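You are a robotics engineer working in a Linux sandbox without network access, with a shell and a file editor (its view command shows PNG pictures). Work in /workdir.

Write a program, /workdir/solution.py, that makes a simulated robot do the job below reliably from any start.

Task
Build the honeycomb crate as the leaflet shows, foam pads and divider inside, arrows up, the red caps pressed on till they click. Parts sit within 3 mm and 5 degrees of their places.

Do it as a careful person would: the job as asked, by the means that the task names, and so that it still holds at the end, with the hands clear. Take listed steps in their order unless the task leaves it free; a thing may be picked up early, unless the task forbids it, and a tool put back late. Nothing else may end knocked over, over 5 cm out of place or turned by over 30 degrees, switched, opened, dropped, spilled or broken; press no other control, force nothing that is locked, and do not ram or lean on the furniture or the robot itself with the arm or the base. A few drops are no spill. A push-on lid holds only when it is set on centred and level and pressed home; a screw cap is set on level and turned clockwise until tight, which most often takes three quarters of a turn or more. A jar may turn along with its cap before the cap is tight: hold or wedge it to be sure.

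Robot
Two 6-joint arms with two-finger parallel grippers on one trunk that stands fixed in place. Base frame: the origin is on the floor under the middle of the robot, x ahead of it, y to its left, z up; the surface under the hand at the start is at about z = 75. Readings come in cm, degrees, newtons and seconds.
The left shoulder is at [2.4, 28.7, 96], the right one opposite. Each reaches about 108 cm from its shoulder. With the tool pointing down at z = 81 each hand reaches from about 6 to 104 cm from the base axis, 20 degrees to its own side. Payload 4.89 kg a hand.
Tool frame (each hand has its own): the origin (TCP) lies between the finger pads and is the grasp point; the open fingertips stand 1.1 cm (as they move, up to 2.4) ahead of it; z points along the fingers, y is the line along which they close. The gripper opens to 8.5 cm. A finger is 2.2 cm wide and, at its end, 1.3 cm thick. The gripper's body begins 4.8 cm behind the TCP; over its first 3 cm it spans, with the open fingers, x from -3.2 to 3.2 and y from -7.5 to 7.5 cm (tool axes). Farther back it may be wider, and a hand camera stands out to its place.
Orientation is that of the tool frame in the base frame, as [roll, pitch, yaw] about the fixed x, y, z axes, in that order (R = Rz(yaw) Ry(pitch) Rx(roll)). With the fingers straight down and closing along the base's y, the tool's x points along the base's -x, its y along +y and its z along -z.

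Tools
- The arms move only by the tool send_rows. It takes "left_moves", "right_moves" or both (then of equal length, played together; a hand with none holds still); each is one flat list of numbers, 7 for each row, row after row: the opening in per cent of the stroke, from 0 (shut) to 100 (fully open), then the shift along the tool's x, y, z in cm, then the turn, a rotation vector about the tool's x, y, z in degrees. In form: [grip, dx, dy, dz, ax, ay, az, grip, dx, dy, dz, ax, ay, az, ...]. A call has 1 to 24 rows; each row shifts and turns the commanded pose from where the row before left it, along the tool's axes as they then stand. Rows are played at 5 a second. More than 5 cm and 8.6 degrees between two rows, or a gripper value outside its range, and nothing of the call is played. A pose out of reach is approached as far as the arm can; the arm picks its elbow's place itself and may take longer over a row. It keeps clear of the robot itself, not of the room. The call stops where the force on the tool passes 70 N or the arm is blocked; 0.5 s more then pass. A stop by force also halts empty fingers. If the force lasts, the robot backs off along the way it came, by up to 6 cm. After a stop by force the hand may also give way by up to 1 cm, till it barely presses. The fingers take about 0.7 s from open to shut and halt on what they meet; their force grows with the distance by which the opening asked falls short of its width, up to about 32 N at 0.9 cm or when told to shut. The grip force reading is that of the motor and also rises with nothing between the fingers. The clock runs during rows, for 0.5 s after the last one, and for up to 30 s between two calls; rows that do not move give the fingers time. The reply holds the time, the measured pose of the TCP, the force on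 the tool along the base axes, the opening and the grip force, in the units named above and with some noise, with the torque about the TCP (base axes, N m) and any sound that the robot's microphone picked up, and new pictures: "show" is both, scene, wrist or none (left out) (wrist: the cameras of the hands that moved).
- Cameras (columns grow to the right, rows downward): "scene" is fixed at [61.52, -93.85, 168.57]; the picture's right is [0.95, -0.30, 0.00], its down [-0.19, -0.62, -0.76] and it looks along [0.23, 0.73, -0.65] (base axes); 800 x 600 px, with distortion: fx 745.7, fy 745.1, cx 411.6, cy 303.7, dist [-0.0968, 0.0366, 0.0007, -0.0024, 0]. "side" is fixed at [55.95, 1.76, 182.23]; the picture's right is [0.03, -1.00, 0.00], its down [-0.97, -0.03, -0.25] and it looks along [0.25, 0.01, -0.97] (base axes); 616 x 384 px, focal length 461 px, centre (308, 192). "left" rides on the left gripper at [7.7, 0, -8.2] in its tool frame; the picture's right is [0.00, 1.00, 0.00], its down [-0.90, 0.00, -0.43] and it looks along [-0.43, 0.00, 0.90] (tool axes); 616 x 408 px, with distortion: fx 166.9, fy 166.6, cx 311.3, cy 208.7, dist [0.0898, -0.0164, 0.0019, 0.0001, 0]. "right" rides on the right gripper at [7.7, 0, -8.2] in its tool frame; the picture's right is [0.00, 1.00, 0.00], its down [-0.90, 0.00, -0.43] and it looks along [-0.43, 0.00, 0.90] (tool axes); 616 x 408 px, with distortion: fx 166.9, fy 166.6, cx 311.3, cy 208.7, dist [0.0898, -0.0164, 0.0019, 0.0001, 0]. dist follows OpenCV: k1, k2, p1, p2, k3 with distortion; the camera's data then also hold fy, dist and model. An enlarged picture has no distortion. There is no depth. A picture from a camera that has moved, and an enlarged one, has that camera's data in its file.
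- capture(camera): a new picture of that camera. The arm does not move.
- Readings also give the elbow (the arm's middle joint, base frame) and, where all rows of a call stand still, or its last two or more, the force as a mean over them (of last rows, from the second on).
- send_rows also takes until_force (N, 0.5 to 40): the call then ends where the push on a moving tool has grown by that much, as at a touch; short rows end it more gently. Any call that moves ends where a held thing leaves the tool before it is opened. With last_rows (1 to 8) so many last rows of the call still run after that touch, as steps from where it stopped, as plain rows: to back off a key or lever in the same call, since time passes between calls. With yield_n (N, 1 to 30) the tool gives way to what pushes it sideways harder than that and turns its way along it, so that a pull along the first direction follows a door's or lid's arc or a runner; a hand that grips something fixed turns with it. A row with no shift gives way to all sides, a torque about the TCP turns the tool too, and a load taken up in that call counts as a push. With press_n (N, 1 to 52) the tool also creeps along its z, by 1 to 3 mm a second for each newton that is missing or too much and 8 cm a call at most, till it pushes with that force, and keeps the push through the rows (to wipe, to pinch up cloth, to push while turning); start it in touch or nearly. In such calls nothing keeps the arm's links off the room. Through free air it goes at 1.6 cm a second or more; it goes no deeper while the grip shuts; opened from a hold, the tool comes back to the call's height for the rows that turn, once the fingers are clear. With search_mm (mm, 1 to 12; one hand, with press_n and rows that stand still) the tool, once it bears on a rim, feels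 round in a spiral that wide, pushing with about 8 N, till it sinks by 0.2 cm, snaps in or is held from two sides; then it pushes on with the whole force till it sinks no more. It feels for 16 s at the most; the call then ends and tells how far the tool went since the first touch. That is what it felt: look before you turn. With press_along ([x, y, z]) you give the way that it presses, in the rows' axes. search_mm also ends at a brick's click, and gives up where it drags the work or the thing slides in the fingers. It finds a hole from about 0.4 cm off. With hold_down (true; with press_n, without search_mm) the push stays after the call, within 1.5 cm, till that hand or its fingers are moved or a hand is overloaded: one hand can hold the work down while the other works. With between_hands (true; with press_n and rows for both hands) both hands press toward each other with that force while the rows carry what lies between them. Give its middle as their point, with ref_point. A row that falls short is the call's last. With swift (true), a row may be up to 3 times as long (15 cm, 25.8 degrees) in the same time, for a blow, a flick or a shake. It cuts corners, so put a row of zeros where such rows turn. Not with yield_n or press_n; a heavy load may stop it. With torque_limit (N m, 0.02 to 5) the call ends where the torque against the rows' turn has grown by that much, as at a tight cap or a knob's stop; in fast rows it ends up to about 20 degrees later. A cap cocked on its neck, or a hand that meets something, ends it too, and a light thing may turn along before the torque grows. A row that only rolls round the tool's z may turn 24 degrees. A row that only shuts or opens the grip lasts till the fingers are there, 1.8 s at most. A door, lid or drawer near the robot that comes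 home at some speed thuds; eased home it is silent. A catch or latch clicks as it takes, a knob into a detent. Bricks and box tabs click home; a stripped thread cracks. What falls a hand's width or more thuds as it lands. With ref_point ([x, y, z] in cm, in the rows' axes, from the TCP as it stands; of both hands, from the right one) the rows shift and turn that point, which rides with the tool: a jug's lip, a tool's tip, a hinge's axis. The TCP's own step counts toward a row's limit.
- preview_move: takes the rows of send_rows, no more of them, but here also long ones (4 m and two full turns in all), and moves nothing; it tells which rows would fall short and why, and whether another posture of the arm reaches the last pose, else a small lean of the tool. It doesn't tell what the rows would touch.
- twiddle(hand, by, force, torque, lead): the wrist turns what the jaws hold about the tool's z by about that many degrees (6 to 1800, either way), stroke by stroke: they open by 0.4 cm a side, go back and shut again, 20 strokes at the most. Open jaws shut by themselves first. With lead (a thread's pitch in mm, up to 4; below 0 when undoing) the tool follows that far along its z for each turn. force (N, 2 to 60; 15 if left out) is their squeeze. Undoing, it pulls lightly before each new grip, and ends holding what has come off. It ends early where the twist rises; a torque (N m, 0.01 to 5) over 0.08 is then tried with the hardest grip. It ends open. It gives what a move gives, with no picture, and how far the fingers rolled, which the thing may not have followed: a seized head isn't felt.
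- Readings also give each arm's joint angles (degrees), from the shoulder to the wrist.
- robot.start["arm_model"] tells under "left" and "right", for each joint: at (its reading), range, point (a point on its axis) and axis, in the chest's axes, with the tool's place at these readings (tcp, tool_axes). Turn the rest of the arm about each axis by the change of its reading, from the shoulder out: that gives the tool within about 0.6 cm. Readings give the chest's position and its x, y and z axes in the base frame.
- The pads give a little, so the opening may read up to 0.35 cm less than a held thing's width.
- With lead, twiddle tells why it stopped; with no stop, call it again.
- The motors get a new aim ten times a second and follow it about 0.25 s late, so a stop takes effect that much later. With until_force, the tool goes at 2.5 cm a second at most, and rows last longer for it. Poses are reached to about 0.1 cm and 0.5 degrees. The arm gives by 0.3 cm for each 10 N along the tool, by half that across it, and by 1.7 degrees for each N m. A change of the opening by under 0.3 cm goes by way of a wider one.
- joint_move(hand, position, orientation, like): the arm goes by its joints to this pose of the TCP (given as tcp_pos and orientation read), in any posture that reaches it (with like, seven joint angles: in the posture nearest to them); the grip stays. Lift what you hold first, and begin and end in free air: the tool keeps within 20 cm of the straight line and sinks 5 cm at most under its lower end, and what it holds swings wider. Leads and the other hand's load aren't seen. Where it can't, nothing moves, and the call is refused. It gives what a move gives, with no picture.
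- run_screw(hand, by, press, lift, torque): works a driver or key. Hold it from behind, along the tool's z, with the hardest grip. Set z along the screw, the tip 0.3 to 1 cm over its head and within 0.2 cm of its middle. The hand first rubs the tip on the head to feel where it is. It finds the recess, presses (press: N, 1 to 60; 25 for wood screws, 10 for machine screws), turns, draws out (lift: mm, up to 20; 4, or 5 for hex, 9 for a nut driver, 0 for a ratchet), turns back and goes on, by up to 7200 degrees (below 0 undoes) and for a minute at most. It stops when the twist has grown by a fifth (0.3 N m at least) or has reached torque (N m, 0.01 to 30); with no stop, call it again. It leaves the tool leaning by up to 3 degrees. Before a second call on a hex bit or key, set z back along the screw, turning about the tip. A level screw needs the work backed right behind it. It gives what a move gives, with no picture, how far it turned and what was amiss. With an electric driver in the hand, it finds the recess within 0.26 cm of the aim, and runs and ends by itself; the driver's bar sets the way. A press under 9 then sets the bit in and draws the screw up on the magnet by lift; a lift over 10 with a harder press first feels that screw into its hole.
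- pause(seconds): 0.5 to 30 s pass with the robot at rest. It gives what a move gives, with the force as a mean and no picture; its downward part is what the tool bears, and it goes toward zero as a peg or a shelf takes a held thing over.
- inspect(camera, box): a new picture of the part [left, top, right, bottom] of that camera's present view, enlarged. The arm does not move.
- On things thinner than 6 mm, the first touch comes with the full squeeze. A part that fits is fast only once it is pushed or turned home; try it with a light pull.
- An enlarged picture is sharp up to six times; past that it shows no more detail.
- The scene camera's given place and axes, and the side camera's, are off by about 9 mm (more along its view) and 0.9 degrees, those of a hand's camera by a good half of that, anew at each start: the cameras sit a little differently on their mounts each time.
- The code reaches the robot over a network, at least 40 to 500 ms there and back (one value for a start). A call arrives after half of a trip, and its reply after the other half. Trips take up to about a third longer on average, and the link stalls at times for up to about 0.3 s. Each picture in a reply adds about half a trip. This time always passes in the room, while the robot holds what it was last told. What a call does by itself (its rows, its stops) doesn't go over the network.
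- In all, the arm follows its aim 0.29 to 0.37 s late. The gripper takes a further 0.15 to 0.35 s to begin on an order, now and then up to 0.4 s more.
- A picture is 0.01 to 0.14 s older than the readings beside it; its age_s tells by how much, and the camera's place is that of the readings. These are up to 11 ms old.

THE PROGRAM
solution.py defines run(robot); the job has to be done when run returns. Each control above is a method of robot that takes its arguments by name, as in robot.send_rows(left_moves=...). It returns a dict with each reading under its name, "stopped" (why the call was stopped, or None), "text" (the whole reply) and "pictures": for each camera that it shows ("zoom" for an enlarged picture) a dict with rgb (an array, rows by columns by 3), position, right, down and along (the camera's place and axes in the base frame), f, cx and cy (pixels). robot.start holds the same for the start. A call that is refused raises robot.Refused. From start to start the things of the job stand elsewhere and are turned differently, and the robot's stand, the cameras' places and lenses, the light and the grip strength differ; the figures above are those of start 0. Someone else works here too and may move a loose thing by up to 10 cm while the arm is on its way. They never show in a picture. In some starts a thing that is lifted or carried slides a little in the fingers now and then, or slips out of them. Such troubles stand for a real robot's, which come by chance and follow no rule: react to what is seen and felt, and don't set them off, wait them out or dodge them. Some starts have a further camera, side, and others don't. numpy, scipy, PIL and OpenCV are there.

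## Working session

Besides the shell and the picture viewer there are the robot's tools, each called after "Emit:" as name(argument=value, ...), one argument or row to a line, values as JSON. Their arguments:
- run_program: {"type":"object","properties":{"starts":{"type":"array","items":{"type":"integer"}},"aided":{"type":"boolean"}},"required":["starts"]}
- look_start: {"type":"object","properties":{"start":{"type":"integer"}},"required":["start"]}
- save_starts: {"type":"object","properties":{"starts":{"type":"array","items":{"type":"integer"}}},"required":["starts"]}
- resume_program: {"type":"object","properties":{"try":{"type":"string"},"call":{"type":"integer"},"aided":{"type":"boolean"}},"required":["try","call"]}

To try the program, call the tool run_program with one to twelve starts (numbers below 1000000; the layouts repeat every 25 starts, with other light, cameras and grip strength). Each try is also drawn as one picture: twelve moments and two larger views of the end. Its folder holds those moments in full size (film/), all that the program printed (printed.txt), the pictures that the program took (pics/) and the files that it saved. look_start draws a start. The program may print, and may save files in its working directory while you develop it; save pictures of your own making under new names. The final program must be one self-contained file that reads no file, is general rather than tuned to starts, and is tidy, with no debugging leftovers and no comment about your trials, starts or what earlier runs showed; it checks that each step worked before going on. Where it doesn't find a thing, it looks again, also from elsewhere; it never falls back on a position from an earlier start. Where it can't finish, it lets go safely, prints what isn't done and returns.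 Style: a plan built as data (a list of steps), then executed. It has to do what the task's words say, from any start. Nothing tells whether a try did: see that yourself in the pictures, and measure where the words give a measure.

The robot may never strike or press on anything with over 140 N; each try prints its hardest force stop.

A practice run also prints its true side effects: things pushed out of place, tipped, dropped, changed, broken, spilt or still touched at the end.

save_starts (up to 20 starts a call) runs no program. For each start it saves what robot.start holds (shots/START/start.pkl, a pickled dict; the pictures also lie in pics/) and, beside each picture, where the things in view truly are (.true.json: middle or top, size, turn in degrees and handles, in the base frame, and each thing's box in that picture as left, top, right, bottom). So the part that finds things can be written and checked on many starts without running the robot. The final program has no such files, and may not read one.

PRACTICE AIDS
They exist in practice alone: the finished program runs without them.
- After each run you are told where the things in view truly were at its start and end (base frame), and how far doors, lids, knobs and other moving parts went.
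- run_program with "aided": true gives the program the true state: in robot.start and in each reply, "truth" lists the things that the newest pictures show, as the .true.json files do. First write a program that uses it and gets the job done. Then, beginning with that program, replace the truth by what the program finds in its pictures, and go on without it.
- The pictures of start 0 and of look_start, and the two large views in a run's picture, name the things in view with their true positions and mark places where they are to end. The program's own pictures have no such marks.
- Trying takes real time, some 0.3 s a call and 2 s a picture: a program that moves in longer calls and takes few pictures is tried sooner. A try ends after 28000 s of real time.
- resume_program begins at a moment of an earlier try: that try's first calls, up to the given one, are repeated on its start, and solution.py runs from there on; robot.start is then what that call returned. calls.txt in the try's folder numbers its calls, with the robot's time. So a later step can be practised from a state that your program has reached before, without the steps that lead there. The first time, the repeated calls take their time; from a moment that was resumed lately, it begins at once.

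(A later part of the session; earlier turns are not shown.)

```bash
cd /workdir; wc -l src/*.py; cat src/a_geometry.py src/b_parts.py
```

```text
   178 src/a_geometry.py
   241 src/b_parts.py
   403 src/c_vision.py
   200 src/d_hands.py
   100 src/e_grips.py
   467 src/f_cell.py
   171 src/g_choice.py
   290 src/h_handler.py
   250 src/i_builder.py
    47 src/j_plan.py
  2347 total
"""Builds the honeycomb crate: pads, posts, divider, walls, lid and caps, in the leaflet's order.

The parts are found by fitting their drawn shapes to the pictures of the hand cameras, which are
first calibrated on the crate's base. Lengths are in cm, angles in degrees, forces in N.
"""
import itertools
import math
import os
from contextlib import suppress
from dataclasses import dataclass, field, replace
from functools import cached_property

os.environ.setdefault('OPENBLAS_NUM_THREADS', '1')

import cv2
import numpy as np
from scipy.ndimage import gaussian_filter1d
from scipy.optimize import least_squares
from scipy.spatial import ConvexHull
from scipy.spatial.transform import Rotation

RANDOM = np.random.default_rng(0)
UP = np.array([0.0, 0.0, 1.0])
SIGNS = list(itertools.product((1, -1), repeat=2))


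class Trouble(Exception):
    """Something did not go as planned: the message says what, and the weight how gravely."""

    def __init__(self, message, weight=1):
        super().__init__(message)
        self.weight = weight


# ---------------------------------------------------------------- frames and boxes

def twist(steps):
    """Frames from rows of a shift and a rotation vector."""
    steps = np.asarray(steps, float)
    out = np.tile(np.eye(4), steps.shape[:-1] + (1, 1))
    out[..., :3, 3] = steps[..., :3]
    turns = Rotation.from_rotvec(steps[..., 3:].reshape(-1, 3), degrees=True)
    out[..., :3, :3] = turns.as_matrix().reshape(out[..., :3, :3].shape)
    return out


def shift(x=0.0, y=0.0, z=0.0):
    return twist([x, y, z, 0, 0, 0])


def turn(x=0.0, y=0.0, z=0.0):
    return twist([0, 0, 0, x, y, z])


def inv(frames):
    return np.linalg.inv(frames)


def apply(frame, points):
    return np.asarray(points, float) @ frame[:3, :3].T + frame[:3, 3]


def rotation_vector(frame):
    return Rotation.from_matrix(frame[:3, :3]).as_rotvec(degrees=True)


def difference(a, b):
    """How far, and by what angle, two frames differ."""
    return np.linalg.norm(a[:3, 3] - b[:3, 3]), np.linalg.norm(rotation_vector(inv(a) @ b))


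def between(a, b, step, angle):
    """Evenly spaced frames after a, up to and including b."""
    length, swing = difference(a, b)
    count = max(1, math.ceil(max(length / step, swing / angle)))
    share = np.arange(1, count + 1)[:, None] / count
    out = a @ twist(share * np.r_[0, 0, 0, rotation_vector(inv(a) @ b)])
    out[:, :3, 3] = a[:3, 3] + share * (b[:3, 3] - a[:3, 3])
    return out


def midway(a, b):
    out = a @ turn(*rotation_vector(inv(a) @ b) / 2)
    out[:3, 3] = (a[:3, 3] + b[:3, 3]) / 2
    return out


def lifted(heights):
    return twist(np.outer(heights, (0, 0, 1, 0, 0, 0)))


def spun(count):
    """So many even turns about z."""
    return twist(np.outer(np.arange(count) * 360 / count, (0, 0, 0, 0, 0, 1)))


def unit(vectors):
    return vectors / np.maximum(np.linalg.norm(vectors, axis=-1, keepdims=True), 1e-9)


def framed(points, directions):
    """Frames at the points, with their x along the directions."""
    aside = unit(np.cross(directions, (0.31, 0.47, 0.83)))
    frames = np.tile(np.eye(4), (len(points), 1, 1))
    frames[:, :3] = np.stack([directions, aside, np.cross(directions, aside), points], 2)
    return frames


def tilt_of(frame):
    return math.degrees(math.acos(np.clip(frame[2, 2], -1, 1)))


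def heading(vector):
    return math.degrees(math.atan2(vector[1], vector[0]))


def leaning(azimuth, tilt):
    """The tool pointing down and leaning toward azimuth, with its camera on the low side."""
    return turn(z=azimuth) @ turn(y=180 - tilt)


@dataclass
class Boxes:
    """Oriented boxes: their frames and half sizes."""
    frames: np.ndarray
    half: np.ndarray

    @staticmethod
    def spanning(*spans):
        """Boxes along the axes, each given as x0, x1, y0, y1, z0, z1."""
        spans = np.array(spans, float).reshape(-1, 3, 2)
        middles = np.c_[spans.mean(2), np.zeros((len(spans), 3))]
        return Boxes(twist(middles), np.abs(spans[..., 1] - spans[..., 0]) / 2)

    @staticmethod
    def join(groups):
        return Boxes(np.concatenate([group.frames for group in groups], -3),
                     np.concatenate([group.half for group in groups]))

    def at(self, poses):
        return Boxes(poses[..., None, :, :] @ self.frames, self.half)

    def corners(self):
        signs = np.array(list(itertools.product((1, -1), repeat=3)))
        local = self.half[:, None] * signs
        return (local @ self.frames[:, :3, :3].swapaxes(1, 2) + self.frames[:, None, :3, 3])

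    def gaps(self, other, far=5.0):
        """For each pose of these boxes, a lower bound of their distance from the others."""
        frames = self.frames.reshape(-1, len(self.half), 4, 4)
        extent = np.einsum('pbij,bj->pbi', np.abs(frames[..., :3, :3]), self.half)
        other_extent = np.einsum('bij,bj->bi', np.abs(other.frames[:, :3, :3]), other.half)
        apart = np.abs(frames[:, :, None, :3, 3] - other.frames[:, :3, 3])
        pose, i, j = np.nonzero((apart - extent[:, :, None] - other_extent).max(-1) < far)
        a, b = frames[pose, i], other.frames[j]
        axes_a, axes_b = a[:, :3, :3].swapaxes(1, 2), b[:, :3, :3].swapaxes(1, 2)
        crossed = np.cross(axes_a[:, :, None], axes_b[:, None]).reshape(-1, 9, 3)
        axes = np.concatenate([axes_a, axes_b, unit(crossed)], 1)
        gap = np.abs(axes @ (b[:, :3, 3:] - a[:, :3, 3:]))
        gap -= np.abs(axes @ a[:, :3, :3]) @ self.half[i][..., None]
        gap -= np.abs(axes @ b[:, :3, :3]) @ other.half[j][..., None]
        gap[np.linalg.norm(axes, axis=2) < 0.5] = -np.inf
        out = np.full(len(frames), far)
        np.minimum.at(out, pose, gap.max((1, 2), initial=-np.inf))
        return out

    def first_hits(self, eye, rays, grow=0.0):
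        """In how many of its own lengths each ray from the eye meets a box."""
        nearest = np.full(len(rays), np.inf)
        for frame, half in zip(self.frames, self.half + grow):
            start = (eye - frame[:3, 3]) @ frame[:3, :3]
            along = frame[:3, :3].T @ rays.T + 1e-12
            one, two = (-half - start)[:, None] / along, (half - start)[:, None] / along
            enter, leave = np.minimum(one, two).max(0), np.maximum(one, two).min(0)
            nearest = np.where((0 < enter) & (enter < leave), np.minimum(nearest, enter), nearest)
        return nearest


# ---------------------------------------------------------------- the kit

DECK_HEIGHT = 5.3           # top of the base above the bench
HOLDER_HEIGHT = 0.8         # the rack's and the post holder's floor above the bench
PEG_X, PEG_Y = 10.5, 7.2    # the pegs, from the middle of the base
PEG_HEIGHT = 2.4
RAIL_HEIGHT = 1.6
WALL_HEIGHT = 9.95
PIN_TOP = 12.7
LID_THICKNESS = 1.5
PAD_OFFSET = 3.7


def block(x0, x1, y0, y1, z0, z1):
    return list(itertools.product((x0, x1), (y0, y1), (z0, z1)))


def barrel(*rings, sides=24):
    """A round body from rings of radius and height."""
    angles = np.arange(sides) * 2 * math.pi / sides
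    return [(r * math.cos(a), r * math.sin(a), z) for r, z in rings for a in angles]


def outline(corners, normal):
    """The lines of a figure that is drawn on a face."""
    return [(a, b, normal) for a, b in zip(corners, corners[1:] + corners[:1])]


def square(x, y, half, z):
    return [(x + i * half, y + j * half, z) for i, j in ((1, 1), (-1, 1), (-1, -1), (1, -1))]


class Shape:
    """A kind of part: points on its edges and faces to see it by, and boxes to keep clear of."""

    def __init__(self, name, colour, bodies, solids, spacing, lines=(), turns=2):
        self.name, self.colour, self.turns = name, colour, turns
        self.solids, self.core = Boxes.spanning(*solids), Boxes.spanning(solids[0])
        self.foot = Boxes.spanning((*solids[0][:5], min(solids[0][5], 3)))
        self.hulls = [ConvexHull(np.array(body, float)) for body in bodies]
        self.vertices = np.concatenate([hull.points for hull in self.hulls])
        low, high = self.vertices.min(0), self.vertices.max(0)
        self.middle, self.size = (low + high) / 2, high - low
        self.radius = np.linalg.norm(self.size) / 2
        edges = [edge for hull in self.hulls for edge in self.edges_of(hull)]
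        edges += [(np.array(a), np.array(b), normal, normal, True) for a, b, normal in lines]
        samples = []
        for a, b, left, right, sharp in edges:
            count = max(1, round(np.linalg.norm(b - a) / spacing))
            samples += [np.r_[a + (b - a) * (i + 0.5) / count, unit(b - a), left, right, sharp]
                        for i in range(count)]
        samples = RANDOM.permutation(samples)
        self.points, self.along, self.left, self.right = np.split(samples[:, :12], 4, axis=1)
        self.sharp, self.drawn = samples[:, 12] > 0, (self.left == self.right).all(1)
        self.coats = [self.coat(colour, 56)]
        self.halo = None        # points around a bright part, where the pictures are darker
        self.marks = None       # dark and light points, and their normals, that tell up from down
        self.proof = 0.78, 0.5  # the shares of edges and colour by which it is surely known

    @staticmethod
    def edges_of(hull):
        for face, neighbours in enumerate(hull.neighbors):
            for other in neighbours[neighbours > face]:
                left, right = hull.equations[[face, other], :3]
                if left @ right < 0.9999:
                    a, b = hull.points[np.intersect1d(*hull.simplices[[face, other]])]
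                    yield a, b, left, right, left @ right < 0.4

    def coat(self, colour, count, weight=lambda at, normal: 1):
        """A colour, with points on the faces that have it, and their normals."""
        corners = np.concatenate([hull.points[hull.simplices] for hull in self.hulls])
        normals = np.concatenate([hull.equations[:, :3] for hull in self.hulls])
        sides = corners[:, 1:] - corners[:, :1]
        area = np.linalg.norm(np.cross(sides[:, 0], sides[:, 1]), axis=1)
        area *= weight(corners.mean(1), normals)
        faces = np.searchsorted(area.cumsum(), (np.arange(count) + 0.5) / count * area.sum())
        points = np.einsum('nk,nkj->nj', RANDOM.dirichlet((1, 1, 1), count), corners[faces])
        return colour, points, normals[faces]

    def alike(self, pose):
        """The pose and those that look the same."""
        return pose @ spun(self.turns)

    def tipped(self, pose, x=0, y=0):
        """The pose turned about the part's middle."""
        return pose @ shift(*self.middle) @ turn(x, y) @ shift(*-self.middle)

    def upright(self, pose):
        return self.tipped(pose, 180) if pose[2, 2] < 0 else pose

    def lying(self, attitude):
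        """The pose in which the part, so turned, stands on the floor with its middle over 0."""
        x, y, _ = apply(attitude, self.middle)
        return shift(-x, -y, -apply(attitude, self.vertices)[:, 2].min()) @ attitude

    def sits(self, pose, goal):
        """Whether the part is as low and as level at the pose as at the goal."""
        height = apply(pose, self.middle)[2] - apply(goal, self.middle)[2]
        return height < 0.35 and tilt_of(inv(goal) @ pose) < max(4, 25 / self.radius)

    def distances(self, poses, pose):
        """How far the part's corners are, at each of the poses, from where they are at one."""
        corners = np.c_[self.solids.corners()[0], np.ones(8)].T
        return np.min([np.linalg.norm((poses - same)[:, :3] @ corners, axis=1).max(1)
                       for same in self.alike(pose)], axis=0)

    def laid_along(self, frames, count):
        """For each frame, so many random poses with one of the part's edges along its x."""
        edges = inv(framed(self.points, self.along)[~self.drawn]).astype(np.float32)
        rolls = twist(np.outer(np.arange(0, 360, 2), (0, 0, 0, 1, 0, 0)))
        rolls = np.r_[rolls, rolls @ turn(z=180)].astype(np.float32)
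        frames = frames.astype(np.float32).repeat(count, 0)
        return frames @ RANDOM.choice(rolls, len(frames)) @ RANDOM.choice(edges, len(frames))

    def hides(self, eye, points):
        """Which of its own points the shape hides from an eye given in its own frame."""
        hidden = np.zeros(len(points), bool)
        for hull in self.hulls:
            normals, offsets = hull.equations[:, :3], hull.equations[:, 3] + 0.02
            rate = (points - eye) @ normals.T + 1e-12
            cross = -(normals @ eye + offsets) / rate
            enter = np.where(rate < 0, cross, 0).max(1)
            hidden |= enter < np.where(rate > 0, cross, 1).min(1).clip(max=1)
        return hidden


def make_base():
    pegs = [(x * PEG_X - 0.54, x * PEG_X + 0.54, y * PEG_Y - 0.54, y * PEG_Y + 0.54, 0, 2.0)
            for x, y in SIGNS]
    rails = [(-7, 7, 0.57 * side, 0.86 * side, 0, RAIL_HEIGHT) for side in (1, -1)]
    bodies = [block(-12.5, 12.5, -9.2, 9.2, -0.02, 0)]
    bodies += [block(*rail[:5], 1.25) + block(-7, 7, 0.94 * rail[3], *rail[3:]) for rail in rails]
    bodies += [block(*peg) + square(x * PEG_X, y * PEG_Y, 0.32, PEG_HEIGHT)
               for peg, (x, y) in zip(pegs, SIGNS)]
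    solids = [(-12.5, 12.5, -9.2, 9.2, -DECK_HEIGHT, 0), (-14, 14, -10.7, 10.7, -DECK_HEIGHT, -3)]
    solids += rails + [peg[:5] + (PEG_HEIGHT,) for peg in pegs]
    shape = Shape('base', 'card', bodies, solids, 0.6)
    shape.coats = [shape.coat('card', 32, lambda at, normal: (at[:, 2] < 0.1) * normal[:, 2] > 0)]
    return shape


def make_post():
    """Its channels open toward +x and +y."""
    core = (-1, 1, -1, 1, 0, WALL_HEIGHT)
    bodies = [block(*core), barrel((0.5, WALL_HEIGHT), (0.5, 12.2), (0.28, PIN_TOP), sides=16)]
    for side in (1, -1):
        section = [(0.6, 0), (0.85, 0), (0.85, WALL_HEIGHT), (0.78, WALL_HEIGHT), (0.6, 9.35)]
        flange = [(out, side * across, z) for out in (1, 2.1) for across, z in section]
        bodies += [flange, [(y, x, z) for x, y, z in flange]]
    solids = [core, (-0.5, 0.5, -0.5, 0.5, WALL_HEIGHT, PIN_TOP),
              (1, 2.1, -0.85, 0.85, 0, WALL_HEIGHT), (-0.85, 0.85, 1, 2.1, 0, WALL_HEIGHT)]
    return Shape('post', 'blue', bodies, solids, 0.6, turns=1)


def make_board(name, colour, length, height, lines=()):
    span = (-length / 2, length / 2, -0.5, 0.5, 0, height)
    shape = Shape(name, 'card', [block(*span)], [span], 0.5, lines)
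    shape.coats = [shape.coat(colour, 28, lambda at, normal: np.abs(normal[:, 1])),
                   shape.coat('card', 28, lambda at, normal: 1 - np.abs(normal[:, 1]))]
    shape.proof = 0.82, 0.5
    return shape


def make_wall(name, length):
    """A board with two arrows over a bar printed on both faces."""
    half = [(0.28, 3.7), (0.28, 6.35), (0.88, 6.35)]
    arrow = [*half, (0, 8.15), *[(-x, z) for x, z in half[::-1]]]
    figures = [[(x + aside, z) for x, z in arrow] for aside in (1.1, -1.1)]
    figures += [[(2.08, 2.8), (2.08, 3.33), (-2.08, 3.33), (-2.08, 2.8)]]
    lines = [line for figure in figures for side in (1, -1)
             for line in outline([(x, 0.5 * side, z) for x, z in figure], (0, side, 0))]
    shape = make_board(name, 'card', length, WALL_HEIGHT, lines)
    ink = np.array([(x, y, z) for y in (0.5, -0.5) for x, z in
                    ((1.1, 7.45), (-1.1, 7.45), (0, 3.06), (1.85, 3.06), (-1.85, 3.06))])
    shape.marks = ink, ink * (1, 1, -1) + WALL_HEIGHT * UP, ink * (0, 2, 0)
    return shape


def make_lid():
    plate = (-12.5, 12.5, -9.2, 9.2, 0, LID_THICKNESS)
    handle = (-6, 6, -2, 2, LID_THICKNESS, 4.5)
    holes = [line for x, y in SIGNS
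             for line in outline(square(x * PEG_X, y * PEG_Y, 0.62, LID_THICKNESS), UP)]
    return Shape('lid', 'card', [block(*plate), block(*handle)], [plate, handle], 0.6, holes)


def make_pad():
    plan = [(6.83, 2.4), (7.69, 2.12), (7.98, 1.25)]
    rings = [(0.1, 0.0), (0.0, 0.4), (0.0, 1.6), (0.09, 1.95)]
    body = [(i * (x - inset), j * (y - inset), z)
            for x, y in plan for inset, z in rings for i, j in SIGNS]
    shape = Shape('pad', 'pale', [body], [(-8, 8, -2.4, 2.4, 0, 2)], 0.4)
    shape.coats = [shape.coat('pale', 24, lambda at, normal: np.abs(normal[:, 2]))]
    shape.halo = np.array([(x, y, 1) for x in range(-7, 8, 2) for y in (3.8, -3.8)]
                          + [(x, y, 1) for x in (9.4, -9.4) for y in (-1.5, 0, 1.5)])
    shape.sharp[:], shape.proof = False, (0.62, 0.85)
    return shape


def make_cap():
    body = barrel((1.39, 0), (1.39, 1.73), (1.2, 1.8))
    hole = outline(barrel((0.58, 0), sides=12), -UP)
    shape = Shape('cap', 'red', [body], [(-1.3, 1.3, -1.3, 1.3, 0, 1.8)], 0.25, hole, turns=24)
    shape.core = shape.foot = Boxes.spanning((-0.98, 0.98, -0.98, 0.98, 0, 1.8))
    ring = np.array(barrel((1, 0), sides=6))
    shape.marks = 0.25 * ring, ring, np.tile(-UP, (6, 1))
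    return shape


BASE, POST, LID, PAD, CAP = make_base(), make_post(), make_lid(), make_pad(), make_cap()
DIVIDER = make_board('divider', 'pale', 19.6, 8.5)
LONG_WALL, SHORT_WALL = make_wall('long wall', 18.9), make_wall('short wall', 12.3)
BOARDS = (DIVIDER, LONG_WALL, SHORT_WALL)
STANDING = (POST, *BOARDS)  # these wait upright, in a holder and a rack


# ---------------------------------------------------------------- the robot's body

CAMERA = shift(7.7, 0, -8.2) @ turn(y=-25.47) @ turn(z=90)


def fingertip(opening):
    """How far the fingertips stand ahead of the TCP."""
    return math.sqrt(5.7 ** 2 - (opening / 2 - 0.6) ** 2) - 3.3


def gripper_boxes(opening):
    face, tip = opening / 2, fingertip(opening)
    swing = math.degrees(math.asin((face - 0.6) / 5.7))
    finger = Boxes.join([
        Boxes.spanning((-1.1, 1.1, face, face + 0.72, tip - 3.75, tip),
                       (-0.9, 0.9, face, face + 1.3, tip - 3.75, tip - 0.9),
                       (-1.4, 1.4, face, face + 3.1, tip - 5.0, tip - 3.35),
                       (-1.4, 1.4, 4.3, 7.5, -9, -3.4)),
        Boxes.spanning((-1.8, 1.8, -0.5, 0.6, 0, 6)).at(shift(0, 1.32, -7.2) @ turn(x=-swing))])
    body = Boxes.spanning((-2, 2, -3.4, 3.4, -5.9, -4.8), (-3.2, 3.2, -4.3, 4.3, -8, -5.9),
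                          (-3.7, 3.7, -3.7, 3.7, -29, -8), (-5.6, 0, -2, 2, -12.3, -8.1))
    housing = Boxes.spanning((-2.3, 2.3, -1.3, 1.3, -3.2, -0.2)).at(CAMERA)
    return Boxes.join([finger, finger.at(turn(z=180)), body, housing])
```

```bash
cd /workdir; cat src/d_hands.py src/e_grips.py
```

```text
# ---------------------------------------------------------------- the hands

WIDE = 8.5                  # the gripper's full opening
NARROWEST = 22.0            # an enlarged picture takes in at least this much of the scene


@dataclass(eq=False)
class Thing:
    shape: Shape
    pose: np.ndarray        # where it is, or was last known to be
    home: np.ndarray        # where it was at the start
    state: str = 'loose'    # loose, held, lost or built
    place: np.ndarray = None    # on the base, once it has been chosen for one
    pushes: int = 0         # how often it has been pressed or shoved since it was set down
    fast: bool = False      # it has clicked, or has been felt to be home

    @property
    def boxes(self):
        return self.shape.solids.at(self.pose)

    @property
    def middle(self):
        return apply(self.pose, self.shape.middle)


@dataclass
class Load:
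    """A thing in the fingers, and its pose in the tool's frame."""
    thing: Thing
    hold: np.ndarray
    width: float            # between the fingers
    release: float          # their opening as they let go


class Link:
    """The line to the robot: keeps the last readings and what was heard."""

    def __init__(self, robot):
        self.robot, self.readings, self.clicks = robot, robot.start, 0

    def play(self, side, rows, **guards):
        moves = {f'{side}_moves': [float(value) for row in rows for value in row]}
        self.readings = self.robot.send_rows(**moves, **guards)
        sounds = [line for line in self.readings['text'].splitlines() if line.startswith('heard')]
        self.clicks += any(word in line for line in sounds for word in ('snap', 'click'))
        return self.readings['stopped']


class Hand:
    """One arm: what it can reach, the room that it takes, and its moves."""

    def __init__(self, link, side):
        self.link, self.side, self.sign = link, side, 1 if side == 'left' else -1
        self.camera, self.lens, self.load = Camera(), link.readings['pictures'][side], None
        self.camera.adapt(self.lens['rgb'])
        self.aim, self.grip = self.pose, min(self.opening, WIDE)
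        model = link.readings['arm_model'][side]
        points, axes = np.array(model['point']), unit(np.array(model['axis']))
        self.shoulder = points[0] + link.readings['chest position']
        self.upper_arm = np.linalg.norm(np.cross(points[3] - points[1], axes[1]))
        self.forearm = np.linalg.norm(np.cross(points[4] - points[3], axes[1]))
        self.offset = (points[5] - points[0]) @ axes[1]
        self.wrist = abs((points[6] - points[5]) @ axes[5])
        self.length = abs((model['tcp'] - points[5]) @ axes[6])

    @property
    def pose(self):
        pose = shift(*self.link.readings[f'{self.side}_tcp_pos'])
        angles = self.link.readings[f'{self.side}_orientation']
        pose[:3, :3] = Rotation.from_euler('xyz', angles, degrees=True).as_matrix()
        return pose

    @property
    def opening(self):
        return self.link.readings[f'{self.side}_width']

    @property
    def force(self):
        return np.array(self.link.readings[f'{self.side}_ft_force'])

    def knuckles(self, poses):
        """The frames where the first two wrist axes cross: x along the second, y the first."""
        wrist = poses[:, :3, 3] - self.length * poses[:, :3, 2]
        x, y, _ = (wrist - self.shoulder).T
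        bearing = np.arctan2(y, x) - np.arcsin(self.offset / np.maximum(np.hypot(x, y), 20))
        across = np.c_[-np.sin(bearing), np.cos(bearing), 0 * x]
        out = unit(np.cross(poses[:, :3, 2], across))
        frames = np.tile(np.eye(4), (len(poses), 1, 1))
        frames[:, :3] = np.stack([out, across, np.cross(out, across), wrist - self.wrist * out], 2)
        return frames

    def rolls(self, poses):
        out = self.knuckles(poses)[:, :3, 0]
        return np.degrees(np.arctan2((poses[:, :3, 1] * out).sum(1),
                                     -(poses[:, :3, 0] * out).sum(1)))

    def slack(self, poses):
        """How much reach is left at each pose; negative where the arm cannot take it."""
        knuckles = self.knuckles(poses)
        span = np.linalg.norm(np.cross(knuckles[:, :3, 3] - self.shoulder, knuckles[:, :3, 1]),
                              axis=1)
        sideways = np.abs((poses[:, :3, 2] * knuckles[:, :3, 1]).sum(1))
        return np.min([self.upper_arm + self.forearm - 0.5 - span, span - 25,
                       0.3 * (169 - np.abs(self.rolls(poses))), 20 * (0.87 - sideways)], axis=0)

    def body(self, poses, opening):
        """The boxes of the gripper, the wrist and the forearm at each pose."""
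        knuckles = self.knuckles(poses)
        across = knuckles[:, :3, 1]
        joint = knuckles[:, :3, 3] - self.offset * across
        span = np.linalg.norm(joint - self.shoulder, axis=1, keepdims=True)
        back = (self.shoulder - joint) / span
        cosine = ((span ** 2 + self.forearm ** 2 - self.upper_arm ** 2)
                  / (2 * span * self.forearm)).clip(-1, 1)
        to_elbow = cosine * back + np.sqrt(1 - cosine ** 2) * np.cross(across, back)
        forearms = knuckles.copy()
        forearms[:, :3] = np.stack([to_elbow, across, np.cross(to_elbow, across), joint], 2)
        housings = Boxes.spanning((-6, 10, -4, 4, -4, 4), (-4, 4, 0, 19 * self.sign, -4, 4))
        return Boxes.join([gripper_boxes(opening).at(poses), housings.at(knuckles),
                           Boxes.spanning((0, self.forearm + 5, -5, 5, -5, 5)).at(forearms)])

    def boxes_at(self, pose, opening):
        body = self.body(pose[None], opening)
        return Boxes(body.frames[0], body.half)

    @property
    def boxes(self):
        return self.boxes_at(self.pose, self.opening)

    def burden(self, pose):
        """The boxes of the load, if there is one, with the tool at the pose."""
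        return [self.load.thing.shape.solids.at(pose @ self.load.hold)] if self.load else []

    def row(self, change=shift()):
        return [min(100, 100 * self.grip / WIDE), *change[:3, 3], *rotation_vector(change)]

    def play(self, rows, **guards):
        """Plays the rows; tells whether they were cut short. Notices a load that is lost."""
        stopped = None
        for first in range(0, len(rows), 24):
            stopped = self.link.play(self.side, rows[first:first + 24], **guards)
            if stopped:
                self.aim = self.pose
                break
        if self.load and (self.opening < 0.6 * self.load.width or 'left the' in (stopped or '')):
            thing = self.load.thing
            thing.state, thing.pose, self.load = 'lost', self.pose @ self.load.hold, None
            raise Trouble(f'the {thing.shape.name} slipped out of the fingers')
        return bool(stopped)

    def move(self, *waypoints, step=3.0, **guards):
        """Goes straight from waypoint to waypoint; tells whether the move was cut short."""
        self.aim[:3, 3] = self.pose[:3, 3]
        rows = []
        for waypoint in waypoints:
            for pose in between(self.aim, waypoint, step, 7.0):
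                rows.append(self.row(inv(self.aim) @ pose))
                self.aim = pose
            rows.append(self.row())
        return self.play(rows[:-1] if guards else rows + [self.row()], **guards)

    def feel(self, *waypoints, force=6):
        """A slow move that ends at a touch; tells whether it did."""
        return self.move(*waypoints, step=0.5, until_force=force)

    def settle(self, goal, point=(0, 0, 0)):
        """Creeps on till the given point of the tool is where the goal puts it."""
        for _ in range(5):
            error = apply(goal, point) - apply(self.pose, point)
            if (np.abs(error) < (0.07, 0.07, 0.12)).all():
                break
            nudged = goal.copy()
            nudged[:3, 3] = self.pose[:3, 3] + error
            if self.feel(nudged):
                break

    def set_grip(self, opening):
        self.grip = opening
        self.play([self.row()])

    def picture(self, points, body):
        """An enlarged view of the points, or of all that the camera sees if there are none."""
        size = np.array(self.lens['rgb'].shape[1::-1])
        low, high = np.zeros(2), size
        local = apply(inv(self.pose @ CAMERA @ twist(self.camera.error)), points)
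        local = local[local[:, 2] > 1]
        if len(local):
            slopes = (local[:, :2] / local[:, 2:]).clip(-2, 2)
            squared = (slopes ** 2).sum(1, keepdims=True).clip(max=4)
            k1, k2 = self.lens['dist'][:2]
            pixels = slopes * (1 + k1 * squared + k2 * squared ** 2) * self.lens['f']
            pixels += self.lens['cx'], self.lens['cy']
            least = size / size[0] * NARROWEST * self.lens['f'] / local[:, 2].mean()
            span = np.minimum(np.maximum(np.ptp(pixels, axis=0) + 12, least), size)
            low = ((pixels.min(0) + pixels.max(0) - span) / 2).clip(0, size - span)
            high = low + span
        reply = self.link.robot.inspect(camera=self.side, box=[int(v) for v in (*low, *high)])
        return View(reply['pictures']['zoom'], self.camera, self.pose, body)


# ---------------------------------------------------------------- ways to hold the parts

@dataclass
class Grips:
    """Ways to hold a kind of part across one of its widths."""
    width: float            # between the fingers
    opening: float          # of the fingers around it
    release: float          # of the fingers as they let go
    tools: np.ndarray       # the tool's poses in the part's frame
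    costs: np.ndarray       # how poor each of them is


def grips(shape, width, opening, sites, sides=(0, 180), tilts=range(-20, 61, 5), release=None):
    """Each site is a frame to close on, how far the fingertips pass it, and a cost."""
    fan = twist([[0, 0, 0, 0, 180 - tilt, 0] for tilt in tilts])
    tools = np.concatenate([site @ turn(z=side) @ fan @ shift(z=depth - fingertip(width))
                            for site, depth, _ in sites for side in sides])
    costs = np.repeat([cost for _, _, cost in sites], len(sides) * len(fan))
    fits = gripper_boxes(opening).at(tools).gaps(shape.solids) > 0.1
    return Grips(width, opening, release or opening, tools[fits], costs[fits])


def pad_grips():
    sites = [(shift(x, 0, z) @ turn(x=roll), 0, 0.1 * abs(x) + 0.05 * abs(roll) + z)
             for x in (0, 2.5, -2.5, 5, -5) for z in (1.0, 1.2, 1.4)
             for roll in (0, 6, -6, 12, -12)]
    return [grips(PAD, 4.8, 6.6, sites, tilts=range(-25, 46, 5), release=5.5)]


def post_grips():
    """Across two of its flat sides, across the tips of its flanges, or by its pin."""
    square_on = [(turn(z=side) @ shift(0, 0.55, z), depth, 0.15 * (8.2 - z) + 1.8 - depth)
                 for side in (0, -90) for z in (8.2, 7.0, 5.5, 3.5, 1.6)
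                 for depth in (1.8, 0.5, -0.2)]
    diagonal = [(turn(z=-45) @ shift(0, 0.88, z) @ turn(z=90), 0.6, 2.0) for z in (8.2, 6, 4, 1.6)]
    pin = [(shift(z=11.4), depth, 4.6 - depth) for depth in (0.9, 0.4)]
    return [grips(POST, 3.1, 4.8, square_on, tilts=range(-180, 180, 5)),
            grips(POST, 4.15, 5.8, diagonal, tilts=range(-180, 180, 10)),
            grips(POST, 1.0, 2.6, pin, range(0, 360, 12), range(-130, 131, 10))]


def board_grips(shape):
    """At the upper edge, or, for one that has fallen over, at any edge."""
    length, _, height = shape.size
    upper = [(shift(x, 0, height - depth), 0, 0.15 * abs(x) + 0.8 * (2.8 - depth))
             for x in (0, 1.2, -1.2, 2.4, -2.4, 3.6, -3.6, 5, -5)
             for depth in (2.8, 2.4, 2.0, 1.6, 1.2)]
    others = [(shift(z=height / 2) @ turn(y=angle) @ shift(along, 0, out / 2 - depth),
               0, 2 + 0.8 * (2.4 - depth))
              for angle, side, out in ((90, height, length), (-90, height, length),
                                       (180, length, height), (0, length, height))
              for along in np.linspace(1.2 - side / 2, side / 2 - 1.2, round(side / 2))
              for depth in (2.4, 1.3)]
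    return [grips(shape, 1.0, 2.0, upper),
            grips(shape, 1.0, 2.4, others, tilts=range(-80, 81, 10), release=2.0)]


def lid_grips():
    sites = [(shift(x, 0, z), 0, 0.25 * abs(x) + 0.5 * z)
             for x in (0, 2, -2, 4, -4) for z in (2.1, 2.6)]
    return [grips(LID, 4.0, 6.2, sites)]


def cap_grips():
    """From above, or, for one that has fallen over, from any side."""
    above = [(shift(z=1.0), depth, 2 * (0.7 - depth))
             for depth in (0.7, 0.55, 0.4, 0.25, 0.1, -0.05)]
    aslant = [(shift(z=z), depth, 2.5 - depth + abs(z - 0.9))
              for z in (0.6, 0.9, 1.25) for depth in (0.8, 0.4, 0.1)]
    tilts = [sign * tilt for sign in (1, -1) for tilt in range(30, 180, 8)]
    return [grips(CAP, 2.8, 4.6, above, range(0, 360, 15), range(-10, 51, 5)),
            grips(CAP, 2.8, 4.6, aslant, range(0, 360, 30), tilts)]


GRIPS = {PAD: pad_grips(), POST: post_grips(), LID: lid_grips(), CAP: cap_grips(),
         **{shape: board_grips(shape) for shape in BOARDS}}


def raised(tools, heights):
    """The tool poses moved in the most upward way in which the fingers slide off a part."""
    closing, ahead = tools[..., :3, 1], tools[..., :3, 2]
    way = unit(UP - closing * closing[..., 2:] - ahead * np.abs(closing[..., 2:]))
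    tools = tools.copy()
    tools[..., :3, 3] += way * np.asarray(heights)[..., None]
    return tools


def hovering(tool, thing):
    """The tool's pose raised till the fingertips are clear of the part."""
    tools = raised(np.tile(tool, (30, 1, 1)), np.arange(30) / 2)
    tips = Boxes.spanning((-1.1, 1.1, -1, 1, -2, 2.4)).at(tools)
    return tools[np.argmax(np.r_[tips.gaps(thing.boxes)[:-1] > 1.9, True])]


def viewpoint(point, azimuth, tilt, distance, above=18):
    """The tool pose whose camera has the point that many degrees above its axis."""
    tool = leaning(azimuth, tilt)
    return shift(*(point - apply(tool @ CAMERA @ turn(x=above), (0, 0, distance)))) @ tool
```

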